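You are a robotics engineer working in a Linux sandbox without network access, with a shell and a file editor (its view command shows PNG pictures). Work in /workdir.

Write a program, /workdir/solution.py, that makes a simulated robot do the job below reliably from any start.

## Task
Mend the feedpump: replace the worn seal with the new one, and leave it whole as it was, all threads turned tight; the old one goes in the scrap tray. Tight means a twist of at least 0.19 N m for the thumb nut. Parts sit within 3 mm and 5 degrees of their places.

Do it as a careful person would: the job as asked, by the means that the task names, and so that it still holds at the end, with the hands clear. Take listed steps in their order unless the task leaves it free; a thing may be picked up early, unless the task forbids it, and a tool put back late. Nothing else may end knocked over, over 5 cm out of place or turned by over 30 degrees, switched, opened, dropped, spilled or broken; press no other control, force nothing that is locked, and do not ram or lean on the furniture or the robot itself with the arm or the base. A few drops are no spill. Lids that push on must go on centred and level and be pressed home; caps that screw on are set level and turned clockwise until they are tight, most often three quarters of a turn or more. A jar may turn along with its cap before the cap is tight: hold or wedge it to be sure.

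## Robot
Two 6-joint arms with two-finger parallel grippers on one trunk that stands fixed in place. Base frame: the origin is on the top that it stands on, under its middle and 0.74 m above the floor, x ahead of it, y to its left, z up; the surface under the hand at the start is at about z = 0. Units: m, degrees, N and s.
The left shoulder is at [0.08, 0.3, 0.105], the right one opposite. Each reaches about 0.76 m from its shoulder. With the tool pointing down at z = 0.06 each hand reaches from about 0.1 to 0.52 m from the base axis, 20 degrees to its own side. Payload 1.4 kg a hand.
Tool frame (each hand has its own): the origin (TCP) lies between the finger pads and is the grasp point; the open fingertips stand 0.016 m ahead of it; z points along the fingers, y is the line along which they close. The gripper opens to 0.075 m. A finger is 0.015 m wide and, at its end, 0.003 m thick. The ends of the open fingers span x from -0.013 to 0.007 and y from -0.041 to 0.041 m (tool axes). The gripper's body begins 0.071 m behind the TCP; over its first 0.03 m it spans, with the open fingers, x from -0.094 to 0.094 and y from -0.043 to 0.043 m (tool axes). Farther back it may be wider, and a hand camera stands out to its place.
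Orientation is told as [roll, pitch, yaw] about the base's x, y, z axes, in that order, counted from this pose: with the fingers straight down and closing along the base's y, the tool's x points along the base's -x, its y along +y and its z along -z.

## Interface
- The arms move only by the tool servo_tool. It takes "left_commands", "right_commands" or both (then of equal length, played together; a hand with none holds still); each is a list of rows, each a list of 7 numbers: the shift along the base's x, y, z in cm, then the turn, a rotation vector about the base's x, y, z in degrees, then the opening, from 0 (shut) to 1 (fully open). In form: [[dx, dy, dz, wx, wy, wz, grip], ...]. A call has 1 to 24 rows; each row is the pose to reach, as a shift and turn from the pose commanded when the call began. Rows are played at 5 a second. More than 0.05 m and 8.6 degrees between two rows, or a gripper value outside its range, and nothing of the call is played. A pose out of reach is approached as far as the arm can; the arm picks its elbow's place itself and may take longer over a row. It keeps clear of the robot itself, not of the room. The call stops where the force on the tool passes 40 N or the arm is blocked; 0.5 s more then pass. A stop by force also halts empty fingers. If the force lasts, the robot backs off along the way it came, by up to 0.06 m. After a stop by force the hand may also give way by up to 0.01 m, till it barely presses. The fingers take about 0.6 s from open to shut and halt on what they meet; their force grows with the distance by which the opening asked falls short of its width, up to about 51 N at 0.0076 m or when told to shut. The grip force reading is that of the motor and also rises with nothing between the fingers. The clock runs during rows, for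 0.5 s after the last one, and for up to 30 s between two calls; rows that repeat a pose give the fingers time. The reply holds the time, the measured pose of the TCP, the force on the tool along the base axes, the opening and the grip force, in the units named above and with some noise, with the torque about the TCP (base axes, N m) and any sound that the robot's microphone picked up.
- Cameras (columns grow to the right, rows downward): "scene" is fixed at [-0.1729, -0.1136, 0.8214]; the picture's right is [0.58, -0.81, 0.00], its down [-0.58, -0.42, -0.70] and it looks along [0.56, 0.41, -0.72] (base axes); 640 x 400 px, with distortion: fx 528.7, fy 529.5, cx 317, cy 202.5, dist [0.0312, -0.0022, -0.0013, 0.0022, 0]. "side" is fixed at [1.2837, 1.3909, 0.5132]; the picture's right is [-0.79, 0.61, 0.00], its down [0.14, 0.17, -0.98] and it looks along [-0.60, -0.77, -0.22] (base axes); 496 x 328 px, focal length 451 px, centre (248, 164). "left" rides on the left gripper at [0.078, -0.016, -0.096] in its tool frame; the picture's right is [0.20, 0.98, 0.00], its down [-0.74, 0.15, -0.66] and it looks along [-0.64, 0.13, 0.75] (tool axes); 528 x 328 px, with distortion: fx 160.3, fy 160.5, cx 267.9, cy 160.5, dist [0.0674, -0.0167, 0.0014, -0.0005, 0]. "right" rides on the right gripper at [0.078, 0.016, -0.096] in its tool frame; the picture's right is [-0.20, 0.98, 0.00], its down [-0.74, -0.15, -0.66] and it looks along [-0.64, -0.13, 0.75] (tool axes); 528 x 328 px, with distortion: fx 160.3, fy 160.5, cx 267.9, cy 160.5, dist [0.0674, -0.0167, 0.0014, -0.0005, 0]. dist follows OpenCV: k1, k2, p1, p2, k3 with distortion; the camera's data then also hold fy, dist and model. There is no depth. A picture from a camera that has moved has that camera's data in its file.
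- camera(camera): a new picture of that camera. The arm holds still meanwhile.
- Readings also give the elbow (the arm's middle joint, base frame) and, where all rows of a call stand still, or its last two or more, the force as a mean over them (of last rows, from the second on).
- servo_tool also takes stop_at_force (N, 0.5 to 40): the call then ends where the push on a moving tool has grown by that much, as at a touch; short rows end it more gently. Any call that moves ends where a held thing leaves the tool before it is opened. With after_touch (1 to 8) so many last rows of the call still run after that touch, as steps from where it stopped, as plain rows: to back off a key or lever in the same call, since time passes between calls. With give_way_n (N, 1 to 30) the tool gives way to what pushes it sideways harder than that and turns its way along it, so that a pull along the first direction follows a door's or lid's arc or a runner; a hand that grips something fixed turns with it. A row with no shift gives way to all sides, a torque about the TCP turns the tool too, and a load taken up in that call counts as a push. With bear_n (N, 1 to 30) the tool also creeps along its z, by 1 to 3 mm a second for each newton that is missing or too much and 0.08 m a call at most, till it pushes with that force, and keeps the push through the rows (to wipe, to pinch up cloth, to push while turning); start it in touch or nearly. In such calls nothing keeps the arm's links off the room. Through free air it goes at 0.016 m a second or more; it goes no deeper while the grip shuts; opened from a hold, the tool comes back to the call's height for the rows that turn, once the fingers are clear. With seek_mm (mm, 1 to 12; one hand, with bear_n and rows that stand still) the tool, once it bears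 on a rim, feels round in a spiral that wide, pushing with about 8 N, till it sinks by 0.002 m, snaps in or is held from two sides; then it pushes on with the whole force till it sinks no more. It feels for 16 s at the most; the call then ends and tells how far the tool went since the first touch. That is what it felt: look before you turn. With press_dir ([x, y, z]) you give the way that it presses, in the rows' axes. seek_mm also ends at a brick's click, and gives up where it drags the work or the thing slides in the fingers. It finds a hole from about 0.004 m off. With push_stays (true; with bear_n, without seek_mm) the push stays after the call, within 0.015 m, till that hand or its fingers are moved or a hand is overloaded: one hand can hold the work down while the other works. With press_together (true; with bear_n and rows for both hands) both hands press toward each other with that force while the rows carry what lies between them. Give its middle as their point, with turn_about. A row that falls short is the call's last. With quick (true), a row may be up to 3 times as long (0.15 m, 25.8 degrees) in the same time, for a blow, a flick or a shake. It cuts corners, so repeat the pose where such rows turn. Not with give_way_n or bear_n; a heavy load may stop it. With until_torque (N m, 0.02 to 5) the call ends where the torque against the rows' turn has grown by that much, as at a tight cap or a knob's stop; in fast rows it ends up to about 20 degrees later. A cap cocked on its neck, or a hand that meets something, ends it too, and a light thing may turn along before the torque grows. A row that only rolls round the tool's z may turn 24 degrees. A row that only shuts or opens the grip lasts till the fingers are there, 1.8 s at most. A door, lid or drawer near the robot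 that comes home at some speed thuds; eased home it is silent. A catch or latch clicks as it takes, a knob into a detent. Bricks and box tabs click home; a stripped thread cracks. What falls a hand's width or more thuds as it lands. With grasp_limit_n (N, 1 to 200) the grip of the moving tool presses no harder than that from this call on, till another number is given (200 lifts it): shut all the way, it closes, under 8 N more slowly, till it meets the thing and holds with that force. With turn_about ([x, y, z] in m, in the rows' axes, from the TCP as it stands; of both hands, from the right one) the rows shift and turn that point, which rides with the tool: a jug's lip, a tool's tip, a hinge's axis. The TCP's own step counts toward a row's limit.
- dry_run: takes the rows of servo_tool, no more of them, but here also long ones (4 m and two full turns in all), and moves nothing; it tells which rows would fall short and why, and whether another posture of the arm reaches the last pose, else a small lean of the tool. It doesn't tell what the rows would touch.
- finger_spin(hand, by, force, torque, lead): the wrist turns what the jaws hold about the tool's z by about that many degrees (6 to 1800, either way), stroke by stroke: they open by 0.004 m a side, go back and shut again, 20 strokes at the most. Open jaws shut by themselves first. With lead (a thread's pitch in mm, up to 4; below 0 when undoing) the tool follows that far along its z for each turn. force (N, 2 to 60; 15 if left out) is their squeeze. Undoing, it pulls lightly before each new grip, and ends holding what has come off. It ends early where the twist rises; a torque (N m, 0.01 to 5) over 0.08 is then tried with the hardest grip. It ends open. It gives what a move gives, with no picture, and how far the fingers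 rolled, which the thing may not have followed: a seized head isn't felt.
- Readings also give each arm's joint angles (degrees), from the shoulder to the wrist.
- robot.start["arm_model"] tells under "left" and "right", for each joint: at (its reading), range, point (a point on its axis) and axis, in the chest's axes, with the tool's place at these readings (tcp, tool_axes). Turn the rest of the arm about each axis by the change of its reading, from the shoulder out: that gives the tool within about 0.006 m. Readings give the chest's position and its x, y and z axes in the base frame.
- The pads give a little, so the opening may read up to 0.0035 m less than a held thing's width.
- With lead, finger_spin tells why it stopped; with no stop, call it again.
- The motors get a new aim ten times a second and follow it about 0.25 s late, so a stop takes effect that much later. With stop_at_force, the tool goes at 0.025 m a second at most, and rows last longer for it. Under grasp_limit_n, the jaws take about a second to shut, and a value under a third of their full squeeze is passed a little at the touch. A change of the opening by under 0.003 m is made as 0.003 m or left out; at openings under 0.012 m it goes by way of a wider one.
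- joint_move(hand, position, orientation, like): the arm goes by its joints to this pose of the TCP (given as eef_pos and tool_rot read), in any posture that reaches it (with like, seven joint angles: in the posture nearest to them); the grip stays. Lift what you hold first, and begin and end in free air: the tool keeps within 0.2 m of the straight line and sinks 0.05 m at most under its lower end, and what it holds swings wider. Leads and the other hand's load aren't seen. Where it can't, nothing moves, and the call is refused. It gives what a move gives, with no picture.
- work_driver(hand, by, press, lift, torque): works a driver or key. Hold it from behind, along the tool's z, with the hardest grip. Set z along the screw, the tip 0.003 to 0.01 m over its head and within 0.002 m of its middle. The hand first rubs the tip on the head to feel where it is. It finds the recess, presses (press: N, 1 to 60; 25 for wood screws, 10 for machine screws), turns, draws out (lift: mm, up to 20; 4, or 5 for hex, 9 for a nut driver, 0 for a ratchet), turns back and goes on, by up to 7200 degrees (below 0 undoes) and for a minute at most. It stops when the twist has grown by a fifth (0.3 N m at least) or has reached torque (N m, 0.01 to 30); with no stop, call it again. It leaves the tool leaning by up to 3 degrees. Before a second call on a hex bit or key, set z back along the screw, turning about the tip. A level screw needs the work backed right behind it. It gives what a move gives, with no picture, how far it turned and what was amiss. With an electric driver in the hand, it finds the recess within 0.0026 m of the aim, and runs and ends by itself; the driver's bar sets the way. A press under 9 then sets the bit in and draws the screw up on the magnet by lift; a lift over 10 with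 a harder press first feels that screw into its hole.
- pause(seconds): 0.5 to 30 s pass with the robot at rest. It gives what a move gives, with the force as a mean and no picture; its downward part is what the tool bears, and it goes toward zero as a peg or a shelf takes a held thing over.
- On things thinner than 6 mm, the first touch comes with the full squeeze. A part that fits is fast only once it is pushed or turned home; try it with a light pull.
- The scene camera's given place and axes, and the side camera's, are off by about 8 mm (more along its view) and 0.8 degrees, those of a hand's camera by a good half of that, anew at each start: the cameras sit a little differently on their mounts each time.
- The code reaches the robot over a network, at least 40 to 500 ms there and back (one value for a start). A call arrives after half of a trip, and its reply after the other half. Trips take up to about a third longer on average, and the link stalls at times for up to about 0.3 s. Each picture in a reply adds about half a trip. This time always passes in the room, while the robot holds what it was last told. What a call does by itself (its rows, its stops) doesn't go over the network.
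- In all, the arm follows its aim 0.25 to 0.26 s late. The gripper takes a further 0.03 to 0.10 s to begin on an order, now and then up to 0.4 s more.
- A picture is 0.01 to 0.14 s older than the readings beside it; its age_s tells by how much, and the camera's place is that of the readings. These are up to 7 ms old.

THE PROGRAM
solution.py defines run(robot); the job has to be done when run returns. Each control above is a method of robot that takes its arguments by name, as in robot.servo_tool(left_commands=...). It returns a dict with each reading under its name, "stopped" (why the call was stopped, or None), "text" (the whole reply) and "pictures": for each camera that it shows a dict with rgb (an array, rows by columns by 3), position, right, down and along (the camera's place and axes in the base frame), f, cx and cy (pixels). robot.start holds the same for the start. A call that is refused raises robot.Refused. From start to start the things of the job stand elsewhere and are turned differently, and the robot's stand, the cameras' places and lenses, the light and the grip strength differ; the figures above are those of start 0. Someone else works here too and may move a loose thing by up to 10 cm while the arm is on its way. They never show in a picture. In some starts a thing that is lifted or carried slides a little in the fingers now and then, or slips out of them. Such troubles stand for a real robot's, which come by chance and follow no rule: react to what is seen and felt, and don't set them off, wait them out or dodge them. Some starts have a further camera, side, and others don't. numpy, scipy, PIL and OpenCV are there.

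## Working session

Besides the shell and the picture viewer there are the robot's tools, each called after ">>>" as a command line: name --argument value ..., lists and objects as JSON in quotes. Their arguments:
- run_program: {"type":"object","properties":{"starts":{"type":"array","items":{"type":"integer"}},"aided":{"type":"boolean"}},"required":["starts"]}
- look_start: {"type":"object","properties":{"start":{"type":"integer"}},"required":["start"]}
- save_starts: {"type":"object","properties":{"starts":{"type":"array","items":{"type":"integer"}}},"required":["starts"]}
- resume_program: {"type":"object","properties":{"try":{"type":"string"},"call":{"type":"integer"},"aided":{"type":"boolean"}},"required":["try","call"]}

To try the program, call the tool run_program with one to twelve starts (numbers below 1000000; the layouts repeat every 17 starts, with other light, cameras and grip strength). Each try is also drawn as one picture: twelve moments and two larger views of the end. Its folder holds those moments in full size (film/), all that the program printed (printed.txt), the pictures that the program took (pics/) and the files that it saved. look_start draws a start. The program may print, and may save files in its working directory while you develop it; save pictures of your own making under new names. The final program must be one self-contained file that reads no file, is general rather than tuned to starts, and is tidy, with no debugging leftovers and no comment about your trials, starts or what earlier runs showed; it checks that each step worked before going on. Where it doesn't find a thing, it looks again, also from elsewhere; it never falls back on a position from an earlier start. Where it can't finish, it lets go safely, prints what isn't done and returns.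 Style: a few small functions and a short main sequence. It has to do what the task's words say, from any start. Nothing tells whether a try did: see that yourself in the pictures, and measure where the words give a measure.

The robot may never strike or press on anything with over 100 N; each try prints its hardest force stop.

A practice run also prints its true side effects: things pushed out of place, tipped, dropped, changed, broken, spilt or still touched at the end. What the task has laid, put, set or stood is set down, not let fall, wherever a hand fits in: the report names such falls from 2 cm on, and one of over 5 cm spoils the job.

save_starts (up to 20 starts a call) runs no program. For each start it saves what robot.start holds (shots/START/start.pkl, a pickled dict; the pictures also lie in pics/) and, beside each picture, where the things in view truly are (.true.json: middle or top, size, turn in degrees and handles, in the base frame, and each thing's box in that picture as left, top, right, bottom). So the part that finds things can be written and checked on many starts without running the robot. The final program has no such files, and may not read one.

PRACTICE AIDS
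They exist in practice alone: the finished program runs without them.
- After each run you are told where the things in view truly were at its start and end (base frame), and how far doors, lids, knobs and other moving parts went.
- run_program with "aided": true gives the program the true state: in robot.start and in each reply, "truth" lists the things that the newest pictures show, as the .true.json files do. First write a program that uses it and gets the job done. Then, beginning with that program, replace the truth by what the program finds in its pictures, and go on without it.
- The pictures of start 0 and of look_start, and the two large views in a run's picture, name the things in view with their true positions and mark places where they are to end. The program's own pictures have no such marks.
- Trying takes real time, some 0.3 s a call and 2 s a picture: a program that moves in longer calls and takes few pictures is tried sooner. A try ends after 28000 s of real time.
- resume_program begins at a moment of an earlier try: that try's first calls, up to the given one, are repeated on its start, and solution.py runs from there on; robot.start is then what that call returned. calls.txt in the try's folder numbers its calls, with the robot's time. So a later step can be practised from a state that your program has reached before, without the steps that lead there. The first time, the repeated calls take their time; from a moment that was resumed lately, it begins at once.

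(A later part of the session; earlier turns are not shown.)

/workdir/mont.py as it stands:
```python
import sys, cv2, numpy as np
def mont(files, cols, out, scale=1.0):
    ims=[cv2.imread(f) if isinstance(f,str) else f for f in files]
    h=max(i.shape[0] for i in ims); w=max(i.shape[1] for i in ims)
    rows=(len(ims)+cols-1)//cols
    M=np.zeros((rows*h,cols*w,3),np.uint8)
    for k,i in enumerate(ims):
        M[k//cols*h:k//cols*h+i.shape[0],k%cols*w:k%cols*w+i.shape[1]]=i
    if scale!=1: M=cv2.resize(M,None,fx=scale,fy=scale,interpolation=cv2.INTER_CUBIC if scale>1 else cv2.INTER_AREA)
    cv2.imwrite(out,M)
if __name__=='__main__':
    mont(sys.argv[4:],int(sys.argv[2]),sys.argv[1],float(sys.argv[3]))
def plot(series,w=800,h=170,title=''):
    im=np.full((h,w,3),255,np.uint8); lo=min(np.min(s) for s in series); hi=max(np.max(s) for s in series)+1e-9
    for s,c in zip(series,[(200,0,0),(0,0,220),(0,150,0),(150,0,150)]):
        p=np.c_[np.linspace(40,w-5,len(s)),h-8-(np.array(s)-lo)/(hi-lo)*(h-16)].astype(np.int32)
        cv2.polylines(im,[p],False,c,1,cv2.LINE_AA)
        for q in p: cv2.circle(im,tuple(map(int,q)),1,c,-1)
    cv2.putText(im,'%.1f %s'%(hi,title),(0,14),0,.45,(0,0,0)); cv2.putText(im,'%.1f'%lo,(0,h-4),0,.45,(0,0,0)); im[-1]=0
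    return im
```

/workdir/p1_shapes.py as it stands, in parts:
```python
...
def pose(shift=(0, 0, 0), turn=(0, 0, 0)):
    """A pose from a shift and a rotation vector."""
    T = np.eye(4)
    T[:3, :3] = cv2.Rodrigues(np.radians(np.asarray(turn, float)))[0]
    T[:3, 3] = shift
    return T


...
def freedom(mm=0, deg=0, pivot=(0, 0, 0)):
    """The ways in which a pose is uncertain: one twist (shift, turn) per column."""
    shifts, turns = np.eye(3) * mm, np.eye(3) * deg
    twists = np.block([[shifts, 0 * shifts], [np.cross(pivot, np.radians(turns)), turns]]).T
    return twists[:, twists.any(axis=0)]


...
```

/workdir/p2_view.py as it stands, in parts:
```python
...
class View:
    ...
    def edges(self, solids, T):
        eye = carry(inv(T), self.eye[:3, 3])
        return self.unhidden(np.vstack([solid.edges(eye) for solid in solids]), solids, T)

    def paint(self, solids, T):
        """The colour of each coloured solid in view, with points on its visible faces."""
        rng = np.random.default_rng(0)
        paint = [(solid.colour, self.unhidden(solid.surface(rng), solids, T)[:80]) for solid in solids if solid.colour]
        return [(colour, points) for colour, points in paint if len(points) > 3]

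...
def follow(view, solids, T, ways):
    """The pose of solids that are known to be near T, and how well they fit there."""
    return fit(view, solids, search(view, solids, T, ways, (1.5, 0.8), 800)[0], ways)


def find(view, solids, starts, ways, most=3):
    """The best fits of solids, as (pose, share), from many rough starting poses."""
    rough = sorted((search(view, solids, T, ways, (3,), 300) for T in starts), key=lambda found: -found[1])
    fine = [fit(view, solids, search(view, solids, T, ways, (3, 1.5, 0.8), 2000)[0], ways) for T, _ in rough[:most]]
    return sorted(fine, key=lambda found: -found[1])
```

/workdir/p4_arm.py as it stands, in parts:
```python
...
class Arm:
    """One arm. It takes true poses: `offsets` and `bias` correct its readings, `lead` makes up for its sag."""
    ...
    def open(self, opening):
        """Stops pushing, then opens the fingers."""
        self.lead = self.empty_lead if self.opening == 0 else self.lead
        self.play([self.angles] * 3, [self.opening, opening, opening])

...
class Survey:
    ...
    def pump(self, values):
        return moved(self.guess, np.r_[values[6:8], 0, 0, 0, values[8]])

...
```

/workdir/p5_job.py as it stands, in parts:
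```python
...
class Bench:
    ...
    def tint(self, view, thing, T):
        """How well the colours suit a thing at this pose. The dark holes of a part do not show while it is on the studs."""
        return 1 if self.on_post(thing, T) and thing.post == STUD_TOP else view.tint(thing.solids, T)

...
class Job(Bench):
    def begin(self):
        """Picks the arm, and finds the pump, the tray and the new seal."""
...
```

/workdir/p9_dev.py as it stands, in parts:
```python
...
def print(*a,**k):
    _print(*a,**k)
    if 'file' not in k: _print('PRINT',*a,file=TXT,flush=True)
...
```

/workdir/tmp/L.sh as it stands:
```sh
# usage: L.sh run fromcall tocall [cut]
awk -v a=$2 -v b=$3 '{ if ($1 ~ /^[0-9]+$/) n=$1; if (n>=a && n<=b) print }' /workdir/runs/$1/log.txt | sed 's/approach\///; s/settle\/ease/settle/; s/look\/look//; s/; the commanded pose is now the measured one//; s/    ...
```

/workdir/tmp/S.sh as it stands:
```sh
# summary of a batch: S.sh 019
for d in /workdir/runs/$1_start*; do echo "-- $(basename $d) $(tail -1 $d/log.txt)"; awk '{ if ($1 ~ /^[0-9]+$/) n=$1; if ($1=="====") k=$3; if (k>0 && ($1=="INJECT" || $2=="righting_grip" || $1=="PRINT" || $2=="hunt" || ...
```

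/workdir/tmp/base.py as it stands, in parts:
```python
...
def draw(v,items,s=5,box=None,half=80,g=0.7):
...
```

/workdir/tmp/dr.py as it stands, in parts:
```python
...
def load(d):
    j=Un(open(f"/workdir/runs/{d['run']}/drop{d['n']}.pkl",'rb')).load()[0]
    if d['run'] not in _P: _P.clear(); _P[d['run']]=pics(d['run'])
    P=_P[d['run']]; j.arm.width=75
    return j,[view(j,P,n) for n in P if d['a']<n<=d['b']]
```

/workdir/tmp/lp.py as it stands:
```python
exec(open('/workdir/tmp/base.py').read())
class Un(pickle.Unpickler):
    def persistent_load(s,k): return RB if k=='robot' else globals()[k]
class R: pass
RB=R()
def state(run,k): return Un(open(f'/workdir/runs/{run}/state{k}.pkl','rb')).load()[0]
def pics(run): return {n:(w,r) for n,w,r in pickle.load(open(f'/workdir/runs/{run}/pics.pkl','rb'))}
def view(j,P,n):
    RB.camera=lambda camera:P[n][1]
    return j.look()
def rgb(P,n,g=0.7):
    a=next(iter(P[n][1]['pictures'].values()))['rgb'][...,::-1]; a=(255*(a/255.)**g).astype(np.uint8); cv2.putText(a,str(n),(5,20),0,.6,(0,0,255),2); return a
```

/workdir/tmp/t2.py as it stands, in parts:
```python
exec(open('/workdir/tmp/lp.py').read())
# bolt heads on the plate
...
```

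>>> run_program --starts '[108,104,112,113,114,115,116,118,125,142,159,176]' --aided true

```text
start 108: the program ran to its end; ended at 1082 s after 372 calls; force stops 0; side effects: none; picture: runs/027_start108/film.png
truly, at the start (base frame, m): wash block middle [0.392, 0.272, 0.054], turned -135.0 degrees; new seal middle [0.29, 0.298, 0.005], turned 59.0 degrees; pump head middle [0.392, 0.272, 0.082], turned -135.0 degrees; clamp bar middle [0.392, 0.272, 0.107], turned -135.0 degrees; thumb nut middle [0.412, 0.292, 0.117], turned -135.0 degrees; thumb nut middle [0.373, 0.252, 0.117], turned -135.0 degrees; pmp scrap top [0.251, 0.131, 0.004], turned -135.0 degrees; scrap tray middle [0.251, 0.131, 0.013], turned -135.0 degrees; leaflet middle [0.71, 0.053, 0.133], turned -132.0 degrees
truly, at the end (base frame, m): wash block middle [0.392, 0.272, 0.054], turned -135.0 degrees; new seal middle [0.393, 0.272, 0.075], turned 25.0 degrees; pump head middle [0.393, 0.272, 0.082], turned -136.0 degrees; clamp bar middle [0.393, 0.272, 0.106], turned -136.0 degrees; thumb nut middle [0.412, 0.292, 0.117], turned -114.0 degrees; thumb nut middle [0.373, 0.252, 0.117], turned 108.0 degrees; worn seal middle [0.255, 0.13, 0.009], turned -135.0 degrees; pmp scrap top [0.251, 0.131, 0.004], turned -135.0 degrees; scrap tray middle [0.251, 0.131, 0.013], turned -135.0 degrees; leaflet middle [0.71, 0.053, 0.133], turned -132.0 degrees
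The pump has its new seal and is whole again.

start 104: the program ran to its end; ended at 1010 s after 378 calls; force stops 0; side effects: none; picture: runs/027_start104/film.png
truly, at the start (base frame, m): wash block middle [0.322, 0.202, 0.054], turned -135.0 degrees; new seal middle [0.343, 0.349, 0.005], turned 82.0 degrees; pump head middle [0.322, 0.202, 0.082], turned -135.0 degrees; clamp bar middle [0.322, 0.202, 0.107], turned -135.0 degrees; thumb nut middle [0.342, 0.221, 0.117], turned -135.0 degrees; thumb nut middle [0.302, 0.182, 0.117], turned -135.0 degrees; pmp scrap top [0.18, 0.06, 0.004], turned -135.0 degrees; scrap tray middle [0.18, 0.06, 0.013], turned -135.0 degrees; leaflet middle [0.591, -0.003, 0.133], turned -122.0 degrees
truly, at the end (base frame, m): wash block middle [0.322, 0.202, 0.054], turned -135.0 degrees; new seal middle [0.322, 0.202, 0.075], turned 77.0 degrees; pump head middle [0.322, 0.202, 0.082], turned -135.0 degrees; clamp bar middle [0.322, 0.202, 0.106], turned -135.0 degrees; thumb nut middle [0.342, 0.221, 0.117], turned 168.0 degrees; thumb nut middle [0.302, 0.182, 0.117], turned 150.0 degrees; worn seal middle [0.182, 0.054, 0.009], turned 135.0 degrees; pmp scrap top [0.18, 0.06, 0.004], turned -135.0 degrees; scrap tray middle [0.18, 0.06, 0.013], turned -135.0 degrees; leaflet middle [0.591, -0.003, 0.133], turned -122.0 degrees
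The pump has its new seal and is whole again.

start 112: the program did not end by itself; ended at 58 s after 14 calls; force stops 0; side effects: none; picture: runs/027_start112/film.png
truly, at the start (base frame, m): wash block middle [0.322, 0.343, 0.054], turned -135.0 degrees; new seal middle [0.251, 0.38, 0.005], turned -42.0 degrees; pump head middle [0.322, 0.343, 0.082], turned -135.0 degrees; clamp bar middle [0.322, 0.343, 0.106], turned -135.0 degrees; thumb nut middle [0.342, 0.363, 0.117], turned -135.0 degrees; thumb nut middle [0.302, 0.323, 0.117], turned -135.0 degrees; pmp scrap top [0.18, 0.202, 0.004], turned -135.0 degrees; leaflet middle [0.439, 0.111, 0.133], turned -116.0 degrees; scrap tray middle [0.18, 0.202, 0.013], turned -135.0 degrees
truly, at the end (base frame, m): wash block middle [0.322, 0.343, 0.054], turned -135.0 degrees; new seal middle [0.251, 0.38, 0.005], turned -42.0 degrees; pump head middle [0.322, 0.343, 0.082], turned -135.0 degrees; clamp bar middle [0.322, 0.343, 0.106], turned -135.0 degrees; thumb nut middle [0.342, 0.363, 0.117], turned -135.0 degrees; thumb nut middle [0.302, 0.323, 0.117], turned -135.0 degrees; pmp scrap top [0.18, 0.202, 0.004], turned -135.0 degrees; scrap tray middle [0.18, 0.202, 0.013], turned -135.0 degrees; leaflet middle [0.439, 0.111, 0.133], turned -116.0 degrees

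start 113: the program ran to its end; ended at 1122 s after 378 calls; force stops 0; side effects: none; picture: runs/027_start113/film.png
truly, at the start (base frame, m): wash block middle [0.357, 0.237, 0.054], turned -135.0 degrees; new seal middle [0.506, 0.493, 0.005], turned -143.0 degrees; pump head middle [0.357, 0.237, 0.082], turned -135.0 degrees; clamp bar middle [0.357, 0.237, 0.106], turned -135.0 degrees; thumb nut middle [0.377, 0.257, 0.117], turned -135.0 degrees; thumb nut middle [0.337, 0.217, 0.117], turned -135.0 degrees; pmp scrap top [0.216, 0.095, 0.004], turned -135.0 degrees; scrap tray middle [0.216, 0.095, 0.013], turned -135.0 degrees; leaflet middle [0.504, -0.015, 0.133], turned -115.0 degrees
truly, at the end (base frame, m): wash block middle [0.357, 0.237, 0.054], turned -135.0 degrees; new seal middle [0.357, 0.237, 0.075], turned 148.0 degrees; pump head middle [0.357, 0.237, 0.082], turned -135.0 degrees; clamp bar middle [0.357, 0.237, 0.106], turned -136.0 degrees; thumb nut middle [0.377, 0.257, 0.117], turned -75.0 degrees; thumb nut middle [0.337, 0.217, 0.117], turned 158.0 degrees; worn seal middle [0.22, 0.093, 0.009], turned -135.0 degrees; pmp scrap top [0.216, 0.095, 0.004], turned -135.0 degrees; scrap tray middle [0.216, 0.095, 0.013], turned -135.0 degrees; leaflet middle [0.504, -0.015, 0.133], turned -115.0 degrees
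fit a thumb nut: the fingers did not get down beside the thumb nut
The pump has its new seal and is whole again.

start 114: the program ran to its end; ended at 1154 s after 398 calls; force stops 0; side effects: none; picture: runs/027_start114/film.png
truly, at the start (base frame, m): wash block middle [0.357, 0.237, 0.054], turned -135.0 degrees; new seal middle [0.338, 0.457, 0.005], turned 29.0 degrees; pump head middle [0.357, 0.237, 0.082], turned -135.0 degrees; clamp bar middle [0.357, 0.237, 0.107], turned -135.0 degrees; thumb nut middle [0.377, 0.257, 0.117], turned -135.0 degrees; thumb nut middle [0.337, 0.217, 0.117], turned -135.0 degrees; pmp scrap top [0.216, 0.095, 0.004], turned -135.0 degrees; scrap tray middle [0.216, 0.095, 0.013], turned -135.0 degrees; leaflet middle [0.69, 0.022, 0.133], turned -134.0 degrees
truly, at the end (base frame, m): wash block middle [0.357, 0.237, 0.054], turned -135.0 degrees; pump head middle [0.357, 0.237, 0.082], turned -135.0 degrees; clamp bar middle [0.357, 0.237, 0.106], turned -135.0 degrees; thumb nut middle [0.377, 0.257, 0.117], turned -169.0 degrees; thumb nut middle [0.337, 0.217, 0.117], turned -154.0 degrees; worn seal middle [0.22, 0.093, 0.009], turned -135.0 degrees; pmp scrap top [0.216, 0.095, 0.004], turned -135.0 degrees; scrap tray middle [0.216, 0.095, 0.013], turned -135.0 degrees; leaflet middle [0.69, 0.022, 0.133], turned -134.0 degrees
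fit a thumb nut: the fingers did not get down beside the thumb nut
The pump has its new seal and is whole again.

start 115: the program ran to its end; ended at 1070 s after 371 calls; force stops 0; side effects: none; picture: runs/027_start115/film.png
truly, at the start (base frame, m): wash block middle [0.322, 0.202, 0.054], turned -135.0 degrees; new seal middle [0.395, 0.182, 0.005], turned -101.0 degrees; pump head middle [0.322, 0.202, 0.082], turned -135.0 degrees; clamp bar middle [0.322, 0.202, 0.107], turned -135.0 degrees; thumb nut middle [0.342, 0.221, 0.117], turned -135.0 degrees; thumb nut middle [0.302, 0.182, 0.117], turned -135.0 degrees; pmp scrap top [0.18, 0.06, 0.004], turned -135.0 degrees; scrap tray middle [0.18, 0.06, 0.013], turned -135.0 degrees; leaflet middle [0.587, -0.019, 0.133], turned -122.0 degrees
truly, at the end (base frame, m): wash block middle [0.322, 0.202, 0.054], turned -135.0 degrees; new seal middle [0.322, 0.202, 0.075], turned -128.0 degrees; pump head middle [0.322, 0.202, 0.082], turned -136.0 degrees; clamp bar middle [0.322, 0.202, 0.106], turned -136.0 degrees; thumb nut middle [0.342, 0.221, 0.117], turned 149.0 degrees; thumb nut middle [0.302, 0.182, 0.117], turned -150.0 degrees; worn seal middle [0.185, 0.059, 0.009], turned -135.0 degrees; pmp scrap top [0.18, 0.06, 0.004], turned -135.0 degrees; scrap tray middle [0.18, 0.06, 0.013], turned -135.0 degrees; leaflet middle [0.587, -0.019, 0.133], turned -122.0 degrees
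The pump has its new seal and is whole again.

start 116: the program ran to its end; ended at 1154 s after 401 calls; force stops 0; side effects: none; picture: runs/027_start116/film.png
truly, at the start (base frame, m): wash block middle [0.286, 0.166, 0.054], turned -135.0 degrees; new seal middle [0.475, 0.177, 0.005], turned 85.0 degrees; pump head middle [0.286, 0.166, 0.082], turned -135.0 degrees; clamp bar middle [0.286, 0.166, 0.107], turned -135.0 degrees; thumb nut middle [0.306, 0.186, 0.117], turned -135.0 degrees; thumb nut middle [0.267, 0.146, 0.117], turned -135.0 degrees; pmp scrap top [0.145, 0.025, 0.004], turned -135.0 degrees; scrap tray middle [0.145, 0.025, 0.013], turned -135.0 degrees; leaflet middle [0.628, -0.026, 0.133], turned -134.0 degrees
truly, at the end (base frame, m): wash block middle [0.286, 0.166, 0.054], turned -135.0 degrees; new seal middle [0.287, 0.166, 0.075], turned 87.0 degrees; pump head middle [0.287, 0.166, 0.082], turned -135.0 degrees; clamp bar middle [0.286, 0.166, 0.106], turned -135.0 degrees; thumb nut middle [0.306, 0.186, 0.117], turned 155.0 degrees; thumb nut middle [0.267, 0.146, 0.117], turned -175.0 degrees; pmp scrap top [0.145, 0.025, 0.004], turned -135.0 degrees; scrap tray middle [0.145, 0.025, 0.013], turned -135.0 degrees; leaflet middle [0.628, -0.026, 0.133], turned -134.0 degrees
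The pump has its new seal and is whole again.

start 118: the program ran to its end; ended at 1128 s after 374 calls; force stops 0; side effects: none; picture: runs/027_start118/film.png
truly, at the start (base frame, m): wash block middle [0.357, 0.237, 0.054], turned -135.0 degrees; new seal middle [0.434, 0.341, 0.005], turned -32.0 degrees; pump head middle [0.357, 0.237, 0.082], turned -135.0 degrees; clamp bar middle [0.357, 0.237, 0.107], turned -135.0 degrees; thumb nut middle [0.377, 0.257, 0.117], turned -135.0 degrees; thumb nut middle [0.337, 0.217, 0.117], turned -135.0 degrees; pmp scrap top [0.216, 0.095, 0.004], turned -135.0 degrees; leaflet middle [0.554, 0.082, 0.133], turned -144.0 degrees; scrap tray middle [0.216, 0.095, 0.013], turned -135.0 degrees
truly, at the end (base frame, m): wash block middle [0.357, 0.237, 0.054], turned -135.0 degrees; pump head middle [0.357, 0.237, 0.082], turned -135.0 degrees; clamp bar middle [0.357, 0.236, 0.106], turned -135.0 degrees; thumb nut middle [0.377, 0.257, 0.117], turned -152.0 degrees; thumb nut middle [0.337, 0.217, 0.117], turned -114.0 degrees; worn seal middle [0.219, 0.094, 0.009], turned -134.0 degrees; pmp scrap top [0.216, 0.095, 0.004], turned -135.0 degrees; scrap tray middle [0.216, 0.095, 0.013], turned -135.0 degrees; leaflet middle [0.554, 0.082, 0.133], turned -144.0 degrees
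The pump has its new seal and is whole again.

start 125: the program ran to its end; ended at 1173 s after 402 calls; force stops 0; side effects: none; picture: runs/027_start125/film.png
truly, at the start (base frame, m): wash block middle [0.392, 0.272, 0.054], turned -135.0 degrees; new seal middle [0.29, 0.298, 0.005], turned 59.0 degrees; pump head middle [0.392, 0.272, 0.082], turned -135.0 degrees; clamp bar middle [0.392, 0.272, 0.107], turned -135.0 degrees; thumb nut middle [0.412, 0.292, 0.117], turned -135.0 degrees; thumb nut middle [0.373, 0.252, 0.117], turned -135.0 degrees; pmp scrap top [0.251, 0.131, 0.004], turned -135.0 degrees; scrap tray middle [0.251, 0.131, 0.013], turned -135.0 degrees; leaflet middle [0.71, 0.053, 0.133], turned -132.0 degrees
truly, at the end (base frame, m): wash block middle [0.393, 0.272, 0.054], turned -135.0 degrees; pump head middle [0.393, 0.273, 0.082], turned -135.0 degrees; clamp bar middle [0.393, 0.272, 0.106], turned -135.0 degrees; thumb nut middle [0.412, 0.292, 0.117], turned -176.0 degrees; thumb nut middle [0.373, 0.252, 0.117], turned 100.0 degrees; worn seal middle [0.255, 0.129, 0.009], turned -135.0 degrees; pmp scrap top [0.251, 0.131, 0.004], turned -135.0 degrees; scrap tray middle [0.251, 0.131, 0.013], turned -135.0 degrees; leaflet middle [0.71, 0.053, 0.133], turned -132.0 degrees
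The pump has its new seal and is whole again.

start 142: the program ran to its end; ended at 1005 s after 329 calls; force stops 0; side effects: none; picture: runs/027_start142/film.png
truly, at the start (base frame, m): wash block middle [0.392, 0.272, 0.054], turned -135.0 degrees; new seal middle [0.29, 0.298, 0.005], turned 59.0 degrees; pump head middle [0.392, 0.272, 0.082], turned -135.0 degrees; clamp bar middle [0.392, 0.272, 0.107], turned -135.0 degrees; thumb nut middle [0.412, 0.292, 0.117], turned -135.0 degrees; thumb nut middle [0.373, 0.252, 0.117], turned -135.0 degrees; pmp scrap top [0.251, 0.131, 0.004], turned -135.0 degrees; scrap tray middle [0.251, 0.131, 0.013], turned -135.0 degrees; leaflet middle [0.71, 0.053, 0.133], turned -132.0 degrees
truly, at the end (base frame, m): wash block middle [0.392, 0.272, 0.054], turned -135.0 degrees; new seal middle [0.393, 0.272, 0.075], turned 16.0 degrees; pump head middle [0.392, 0.272, 0.082], turned -135.0 degrees; clamp bar middle [0.392, 0.272, 0.107], turned -135.0 degrees; thumb nut middle [0.63, 0.792, 0.013], turned -126.0 degrees; thumb nut middle [0.472, 0.392, 0.007], turned -108.0 degrees; worn seal middle [0.255, 0.129, 0.009], turned -136.0 degrees; pmp scrap top [0.251, 0.131, 0.004], turned -135.0 degrees; scrap tray middle [0.251, 0.131, 0.013], turned -135.0 degrees; leaflet middle [0.71, 0.053, 0.133], turned -132.0 degrees
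take off the thumb nut: stopped in row 11 (left hand): the held thing left the tool; the commanded pose is now the measured one
fit a thumb nut: stopped in row 6 (left hand): the held thing left the tool; the commanded pose is now the measured one
fit a thumb nut: the fingers find no way to the thumb nut
fit a thumb nut: the fingers find no way to the thumb nut
fit a thumb nut: the fingers find no way to the thumb nut
fit a thumb nut: the fingers find no way to the thumb nut
fit a thumb nut: the fingers find no way to the thumb nut
Not done: fit a thumb nut, screw it down, fit a thumb nut, screw it down, tighten the other nut again, take the hand away

start 159: the program ran to its end; ended at 1109 s after 372 calls; force stops 0; side effects: none; picture: runs/027_start159/film.png
truly, at the start (base frame, m): wash block middle [0.392, 0.272, 0.054], turned -135.0 degrees; new seal middle [0.29, 0.298, 0.005], turned 59.0 degrees; pump head middle [0.392, 0.272, 0.082], turned -135.0 degrees; clamp bar middle [0.392, 0.272, 0.107], turned -135.0 degrees; thumb nut middle [0.412, 0.292, 0.117], turned -135.0 degrees; thumb nut middle [0.373, 0.252, 0.117], turned -135.0 degrees; pmp scrap top [0.251, 0.131, 0.004], turned -135.0 degrees; scrap tray middle [0.251, 0.131, 0.013], turned -135.0 degrees; leaflet middle [0.71, 0.053, 0.133], turned -132.0 degrees
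truly, at the end (base frame, m): wash block middle [0.392, 0.272, 0.054], turned -135.0 degrees; new seal middle [0.393, 0.272, 0.075], turned 15.0 degrees; pump head middle [0.393, 0.272, 0.082], turned -135.0 degrees; clamp bar middle [0.393, 0.273, 0.106], turned -136.0 degrees; thumb nut middle [0.412, 0.292, 0.117], turned -139.0 degrees; thumb nut middle [0.373, 0.252, 0.117], turned -57.0 degrees; worn seal middle [0.256, 0.129, 0.009], turned -135.0 degrees; pmp scrap top [0.251, 0.131, 0.004], turned -135.0 degrees; scrap tray middle [0.251, 0.131, 0.013], turned -135.0 degrees; leaflet middle [0.71, 0.053, 0.133], turned -132.0 degrees
The pump has its new seal and is whole again.

start 176: the program ran to its end; ended at 1161 s after 391 calls; force stops 0; side effects: none; picture: runs/027_start176/film.png
truly, at the start (base frame, m): wash block middle [0.392, 0.272, 0.054], turned -135.0 degrees; new seal middle [0.29, 0.298, 0.005], turned 59.0 degrees; pump head middle [0.392, 0.272, 0.082], turned -135.0 degrees; clamp bar middle [0.392, 0.272, 0.107], turned -135.0 degrees; thumb nut middle [0.412, 0.292, 0.117], turned -135.0 degrees; thumb nut middle [0.373, 0.252, 0.117], turned -135.0 degrees; pmp scrap top [0.251, 0.131, 0.004], turned -135.0 degrees; scrap tray middle [0.251, 0.131, 0.013], turned -135.0 degrees; leaflet middle [0.71, 0.053, 0.133], turned -132.0 degrees
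truly, at the end (base frame, m): wash block middle [0.393, 0.272, 0.054], turned -135.0 degrees; new seal middle [0.393, 0.272, 0.075], turned 14.0 degrees; pump head middle [0.393, 0.272, 0.082], turned -135.0 degrees; clamp bar middle [0.393, 0.272, 0.106], turned -135.0 degrees; thumb nut middle [0.412, 0.292, 0.117], turned -121.0 degrees; thumb nut middle [0.373, 0.252, 0.117], turned 122.0 degrees; worn seal middle [0.255, 0.129, 0.009], turned -136.0 degrees; pmp scrap top [0.251, 0.131, 0.004], turned -135.0 degrees; scrap tray middle [0.251, 0.131, 0.013], turned -135.0 degrees; leaflet middle [0.71, 0.053, 0.133], turned -132.0 degrees
screw it down: a thumb nut jams above the bar
The pump has its new seal and is whole again.
```

```bash
cd /workdir/runs/027_start112; ls; cat printed.txt | tail -20; tail -12 log.txt | cut -c1-250; head -1 log.txt; tail -3 calls.txt; cd ../../tmp; sh S.sh 027 150 14
```

```text
calls.txt
film
film.png
log.txt
pics
printed.txt
solution.py
state0.pkl
10 PIC begin/measure_pump/look/look 
     . fit_pump 0.63 [ 0.  -0.1  0.1  0.   0.   0. ]
     . fit_pump 0.63 [-1.2  0.  -0.3 -0.1  0.2  0.1]
11 t47 begin/measure_pump/travel [  0.2  -0.9 157.8][-0.8 -0.1 47.7] F [0 0 0] w75.0 g0  
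12 PIC begin/measure_pump/look/look 
     . fit_pump 0.61 [ 0.1  0.1 -0.2 -0.   0.  -0. ]
     . fit_pump 0.61 [ 0.1 -0.6  0.1  0.4 -0.3 -0. ]
13 t58 begin/measure_pump/travel [  1.3   2.1 157.3][   0.4    0.2 -113.6] F [3 1 1] w75.0 g0  
14 PIC begin/measure_pump/look/look 
     . fit_pump 0.60 [-0.  0.  0. -0. -0.  0.]
     . fit_pump 0.60 [ 0.1  1.9  0.1 -0.1 -0.5 -0.4]
     . measure_pump [303.5 343.2] 6 views, offsets [-0.  -1.7  2.1  2.6  0.  -0.4]
/workdir/runs/027_start112
12 47.2 s camera
13 57.6 s servo_tool
14 57.6 s camera
-- 027_start104 END call 378 t 1009.6 cpu 155
-- 027_start108 END call 372 t 1081.5 cpu 162
-- 027_start112      . measure_pump [303.5 343.2] 6 views, offsets [-0.  -1.7  2.1  2.6  0.  -0.4]
-- 027_start113 END call 378 t 1121.6 cpu 159
11 246 . check thumb nut False [0.15, 0.15, 0.15] [ -39.6 -138.4 -0.1][ 0. 0. 60.]
11 246 PRINT fit a thumb nut: the fingers did not get down beside the thumb nut
-- 027_start114 END call 398 t 1153.9 cpu 209
10 222 . check clamp bar False [0.51, 0.44, 0.42] [ 78.5 -117.8 0. ][ 0. 0. -0.3]
10 245 . hunt clamp bar [ 164.3 -107.8 0. ][0. 0. 0.7]
11 277 . check thumb nut False [0.72, 0.72, 0.72] [ -41.9 -136.9 -0.2][ 0. 0. 60.1]
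11 277 PRINT fit a thumb nut: the fingers did not get down beside the thumb nut
-- 027_start115 END call 371 t 1069.6 cpu 156
-- 027_start116 END call 401 t 1154.1 cpu 183
7 150 . check new seal False [0.0, 0.0, 0.0] [-140.8 126.6 0. ][ 0. 0. -45.]
7 162 . hunt new seal [-179.7 191.9 0. ][ 0. 0. -54.6]
-- 027_start118 END call 374 t 1128.1 cpu 168
-- 027_start125 END call 402 t 1172.8 cpu 168
-- 027_start142 END call 329 t 1005.0 cpu 253
1 42 PRINT take off the thumb nut: stopped in row 11 (left hand): the held thing left the tool; the commanded pose is now the measured one
1 50 . hunt thumb nut [-142.7 -29.2 0. ][ 0. 0. 133.4]
11 260 PRINT fit a thumb nut: stopped in row 6 (left hand): the held thing left the tool; the commanded pose is now the measured one
11 280 . hunt thumb nut [-67.3 -51.1 21. ][-77.2 -89.8 133.6]
11 280 . righting_grip [-77. -66.5 34.2][ -0. -38. 58.6] comf -0.4 rest tilt 10
11 284 . check thumb nut False [0.26, 0.17, 0.3, 0.23, 0.24, 0.24] [-67.3 -51.1 21. ][-77.2 -89.8 133.6]
11 318 . hunt thumb nut [-4.2 80. 13.7][-179.9 -0.1 121.8]
11 318 PRINT fit a thumb nut: the fingers find no way to the thumb nut
-- 027_start159 END call 372 t 1108.4 cpu 161
-- 027_start176 END call 391 t 1160.6 cpu 164
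12 283 PRINT screw it down: a thumb nut jams above the bar
```

```bash
cd /workdir/runs/027_start112 && ls -la pics . | head -50; free -m; dmesg 2>/dev/null | tail -5; cat /sys/fs/cgroup/memory.max /sys/fs/cgroup/memory.events /sys/fs/cgroup/memory.peak 2>/dev/null; df -h /workdir | tail -1; du -sh /workdir/runs; cat log.txt | cut -c1-200 | head -30
```

```text
.:
total 1744
drwxr-xr-x   4 agent agent   4096 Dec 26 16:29 .
drwxr-xr-x 124 agent agent   4096 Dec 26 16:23 ..
-rw-r--r--   1 agent agent    257 Jan  1  1970 calls.txt
drwxr-xr-x   2 agent agent   4096 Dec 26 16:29 film
-rw-r--r--   1 agent agent 956831 Jan  1  1970 film.png
-rw-r--r--   1 agent agent   2111 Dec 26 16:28 log.txt
drwxr-xr-x   2 agent agent   4096 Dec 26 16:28 pics
-rw-r--r--   1 agent agent      0 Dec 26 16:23 printed.txt
-rw-r--r--   1 agent agent  77098 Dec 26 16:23 solution.py
-rw-r--r--   1 agent agent 722779 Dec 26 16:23 state0.pkl

pics:
total 2496
drwxr-xr-x 2 agent agent   4096 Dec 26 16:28 .
drwxr-xr-x 4 agent agent   4096 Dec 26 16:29 ..
-rw-r--r-- 1 agent agent    275 Jan  1  1970 000_left.json
-rw-r--r-- 1 agent agent 206641 Jan  1  1970 000_left.png
-rw-r--r-- 1 agent agent    278 Jan  1  1970 000_right.json
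-rw-r--r-- 1 agent agent 243183 Jan  1  1970 000_right.png
-rw-r--r-- 1 agent agent    275 Jan  1  1970 000_scene.json
-rw-r--r-- 1 agent agent 346528 Jan  1  1970 000_scene.png
-rw-r--r-- 1 agent agent    197 Jan  1  1970 000_side.json
-rw-r--r-- 1 agent agent 249031 Jan  1  1970 000_side.png
-rw-r--r-- 1 agent agent    277 Jan  1  1970 003_left.json
-rw-r--r-- 1 agent agent 218015 Jan  1  1970 003_left.png
-rw-r--r-- 1 agent agent    278 Jan  1  1970 005_left.json
-rw-r--r-- 1 agent agent 212919 Jan  1  1970 005_left.png
-rw-r--r-- 1 agent agent    278 Jan  1  1970 008_left.json
-rw-r--r-- 1 agent agent 203097 Jan  1  1970 008_left.png
-rw-r--r-- 1 agent agent    278 Jan  1  1970 011_left.json
-rw-r--r-- 1 agent agent 208149 Jan  1  1970 011_left.png
-rw-r--r-- 1 agent agent    277 Jan  1  1970 014_left.json
-rw-r--r-- 1 agent agent 194026 Jan  1  1970 014_left.png
-rw-r--r-- 1 agent agent    277 Jan  1  1970 017_left.json
-rw-r--r-- 1 agent agent 206584 Jan  1  1970 017_left.png
-rw-r--r-- 1 agent agent    279 Jan  1  1970 020_left.json
-rw-r--r-- 1 agent agent 193488 Jan  1  1970 020_left.png
               total        used        free      shared  buff/cache   available
Mem:            3984         355        3319          13         536        3628
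Swap:              0           0           0
/dev/vda        252G  6.7G   75G   9% /
4.9G	/workdir/runs
/workdir/runs/027_start112
==== step 0 find the things call 0 cpu 1
     . spot_pump [323.2 334.7] [0.44, 0.41, 0.73, 0.73, 0.69, 0.69]
1 t11 begin/rise/move [-23.3  80.  177.2][ -1.   -8.1 135.2] F [-2  0 -3] w75.0 g0  
2 PIC begin/find_mount/look | TRUTH wash block [ 322.  343.   54. -135.    0.]; new seal [ 24.  -76.4   5.   93.    0. ]; pump head [ 0.  0. 82.  0.  0.]; clamp bar [  0.   0. 106.   0.   0.]; thumb n
     . find_mount 0.95 [  80.8  -15.  -101.5]
3 t13 begin/measure_pump/travel [ 40.2 -26.9 184.3][ -0.3  -4.2 142.2] F [3 0 3] w75.0 g0  
4 PIC begin/measure_pump/look/look 
     . fit_pump 0.59 [ 0.2 -0.1  0.3 -0.   0.  -0. ]
     . fit_pump 0.36 [ 6.5  5.  -0.5 -0.7 -1.  -0.1]
5 t26 begin/measure_pump/travel [ 19.2 -10.8 171.5][  -0.2   -0.  -154.4] F [-2 -2 -1] w75.0 g0  
6 PIC begin/measure_pump/look/look 
     . fit_pump 0.65 [-0.  -0.1 -0.1  0.  -0.   0. ]
     . fit_pump 0.64 [ 1.1  4.2 -0.6  0.  -0.3 -0.1]
7 t33 begin/measure_pump/travel [  2.7  -2.4 159.7][ -0.1   0.4 146.3] F [-2  0 -2] w75.0 g0  
8 PIC begin/measure_pump/look/look 
     . fit_pump 0.66 [-0.1  0.  -0.1 -0.  -0.   0. ]
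     . fit_pump 0.66 [-1.6 -2.   0.3  0.2  0.1  0.3]
9 t41 begin/measure_pump/travel [ 14.6  -9.9 164.8][-0.2 -0.2 87.5] F [3 0 2] w75.0 g0  
10 PIC begin/measure_pump/look/look 
     . fit_pump 0.63 [ 0.  -0.1  0.1  0.   0.   0. ]
     . fit_pump 0.63 [-1.2  0.  -0.3 -0.1  0.2  0.1]
11 t47 begin/measure_pump/travel [  0.2  -0.9 157.8][-0.8 -0.1 47.7] F [0 0 0] w75.0 g0  
12 PIC begin/measure_pump/look/look 
     . fit_pump 0.61 [ 0.1  0.1 -0.2 -0.   0.  -0. ]
     . fit_pump 0.61 [ 0.1 -0.6  0.1  0.4 -0.3 -0. ]
13 t58 begin/measure_pump/travel [  1.3   2.1 157.3][   0.4    0.2 -113.6] F [3 1 1] w75.0 g0  
14 PIC begin/measure_pump/look/look 
     . fit_pump 0.60 [-0.  0.  0. -0. -0.  0.]
     . fit_pump 0.60 [ 0.1  1.9  0.1 -0.1 -0.5 -0.4]
```

```bash
cd /workdir/tmp && cat > m1.py <<'EOF'
exec(open('/workdir/tmp/base.py').read())
import resource
from PIL import Image
d='/workdir/runs/027_start112/pics/'
def pic(f):
    j=json.load(open(f[:-4]+'.json')); j['rgb']=np.array(Image.open(f).convert('RGB')); return j
st=pickle.load(open('/workdir/shots/10/start.pkl','rb'))
st['pictures']={k:pic(d+'000_%s.png'%k) for k in ('left','right','scene','side')}
print(st['pictures']['left'].keys())
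fs=sorted(glob.glob(d+'*_left.png'))[1:]
class Fake:
    start=st; Refused=KeyError
    def camera(s,camera): return {'pictures':{camera:pic(fs.pop(0))}}
def play(s,way,openings=None,**o): s.angles=s.aim=way[-1]
Arm.play=play
j=Job(Fake()); t0=time.time()
try: j.begin()
except IndexError as e: print('out of pictures')
print(j.pump.at[:2,3],j.tray.at,j.new_seal.at,resource.getrusage(0).ru_maxrss/1024,'MB',time.time()-t0)
EOF
python3 m1.py; sh L.sh 027_start113 240 250 190; sh L.sh 027_start114 272 280 190
```

```text
dict_keys(['position', 'right', 'down', 'along', 'f', 'cx', 'cy', 'fy', 'dist', 'model', 'age_s', 'rgb'])
[304.96 343.42] [[ -0.75   0.66   0.   158.28]
 [ -0.66  -0.75   0.   203.33]
 [  0.     0.     1.     0.  ]
 [  0.     0.     0.     1.  ]] [[ -1.     0.02   0.   235.15]
 [ -0.02  -1.     0.   383.32]
 [  0.     0.     1.     0.  ]
 [  0.     0.     0.     1.  ]] 371.4296875 MB 44.57494902610779
240 t753 pick_up/travel/move [ 7.6 -0.9 176.8][ -2.5 -15.9 -179.1] F [-3 2 -2] w38.0 g0 
241 t755 pick_up/travel [ -41.4 -138.9 94.4][ 0.6 -0.1 -149.8] F [4 1 0] w38.0 g0 
242 t756 pick_up/travel/move [ -42.2 -138.7 49. ][ -0.2 -0.8 -149.8] F [0 1 2] w38.0 g0 
243 t759 pick_up/settle [ -40.8 -138.3 44. ][ 0.1 0. -149.9] F [-1 0 1] w38.0 g0 
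 . settle lead [-0.1 -0. -0. -0.2 -0.2 0. ] miss [-0.9 -0.4 -0.4 -0. 0.1 0.1]
244 PIC pick_up/look_at/ | TRUTH pump head [ 0. -0. 82. 0. 0.]; clamp bar [ 0. -0. 107. -1. 0.]
 . check thumb nut True [0.63, 0.63, 0.63] [ -39.6 -138.4 0. ][ 0. 0. 60.]
245 t765 pick_up/touch_down/ease [ -41.6 -137.8 16.4][ -0.6 -0.4 -150.1] F [-1 0 3] w38.0 g0 
 . touch_down -0.1
246 PIC pick_up/ 
 . check thumb nut False [0.15, 0.15, 0.15] [ -39.6 -138.4 -0.1][ 0. 0. 60.]
PRINT fit a thumb nut: the fingers did not get down beside the thumb nut
247 t767 recover/get_clear/open [ -42.3 -137. 16.8][ -0.8 -0.4 -150.1] F [0 0 0] w48.8 g0 
248 t769 recover/get_clear/rise/move [ -41.7 -137.6 37.7][ -0.3 0. -149.9] F [ 3 1 -1] w48.8 g0 
249 t771 pick_up/travel [ -41.3 -137.9 44.7][ -0.7 -0.8 -179.3] F [0 1 0] w38.0 g0 
250 t774 pick_up/settle [ -40.3 -137.9 44.2][ -0. -0.1 -179.6] F [1 1 0] w38.0 g0 
 . settle lead [-0.1 -0.1 0.1 -0.1 -0.2 -0.4] miss [ 0.9 0.1 -0.2 0. -0.1 0.4]
272 t837 pick_up/travel/move [ -46.2 -138.6 48.2][ -0.1 -0.7 -149.5] F [1 0 2] w37.9 g0 
273 t840 pick_up/settle [ -43.5 -139.7 43.7][ 0.3 0.3 -149.6] F [1 0 0] w37.9 g0 
274 t842 pick_up/settle [ -42.5 -138.1 43.9][ -0.1 0. -149.8] F [-1 0 0] w37.9 g0 
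 . settle lead [ 0.1 0.1 -0.3 -0.1 0. 0.1] miss [-0.4 -0.3 -0.5 -0.1 -0.1 0.1]
275 PIC pick_up/look_at/ | TRUTH pump head [ 0. -0. 82. 0. 0.]; clamp bar [ 0. -0. 107. 0. 0.]
 . check thumb nut True [0.63, 0.64, 0.63] [ -41.9 -136.9 0. ][ 0. 0. 60.1]
276 t848 pick_up/touch_down/ease [ -45.4 -137.3 16.3][ -0.3 -0.6 -150. ] F [0 0 4] w38.1 g0 
 . touch_down -0.2
277 PIC pick_up/ 
 . check thumb nut False [0.72, 0.72, 0.72] [ -41.9 -136.9 -0.2][ 0. 0. 60.1]
PRINT fit a thumb nut: the fingers did not get down beside the thumb nut
278 t850 recover/get_clear/open [ -45.6 -136.4 16.8][ -0.4 -0.6 -150.1] F [0 0 0] w49.9 g0 
279 t851 recover/get_clear/rise/move [ -44.8 -137.6 38.4][ 0.2 -0.1 -149.9] F [ 1 0 -1] w49.9 g0 
280 t854 pick_up/travel [ -42.7 -137.8 44.7][ 0. -0.5 -179.1] F [-3 -1 -1] w38.1 g0 
```

```bash
cd /workdir/tmp && cat > c1.py <<'EOF'
exec(open('/workdir/tmp/lp.py').read())
out=[]
for run,ns in (('027_start113',(244,246)),('027_start114',(275,277))):
    j=state(run,11); P=pics(run); nut=j.nuts[1]
    for n in ns:
        j.arm.width=38; v=view(j,P,n); at=nut.at
        T,share=find(v,nut.solids,[pose((x,y,0))@at for x,y in product((0,-3,3),repeat=2)],freedom((3,3,0)))[0]
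        T2,s2=follow(v,nut.solids,at,freedom((3,3,0)))
        print(run,n,share,v.tint(nut.solids,T),s2,v.tint(nut.solids,T2),(T-T2)[:3,3],[(c,len(p)) for c,p in v.paint(nut.solids,T)])
        out.append(draw(v,[(v.edges(nut.solids,T),T)],s=4,half=50))
cv2.imwrite('o.png',np.hstack(out))
EOF
python3 c1.py
```

```text
027_start113 244 0.6347787380218506 1 0.6347591280937195 1 [0. 0. 0.] [('dark', 80)]
027_start113 246 0.15407462418079376 1 0.18716377019882202 1 [-0.03 -2.75  0.  ] [('dark', 80)]
027_start114 275 0.6381555199623108 1 0.6373724341392517 1 [-0. -0.  0.] [('dark', 80)]
027_start114 277 0.7217756509780884 0.006249994 0.7218098640441895 0.006249994 [-0. -0.  0.] [('dark', 80)]
```

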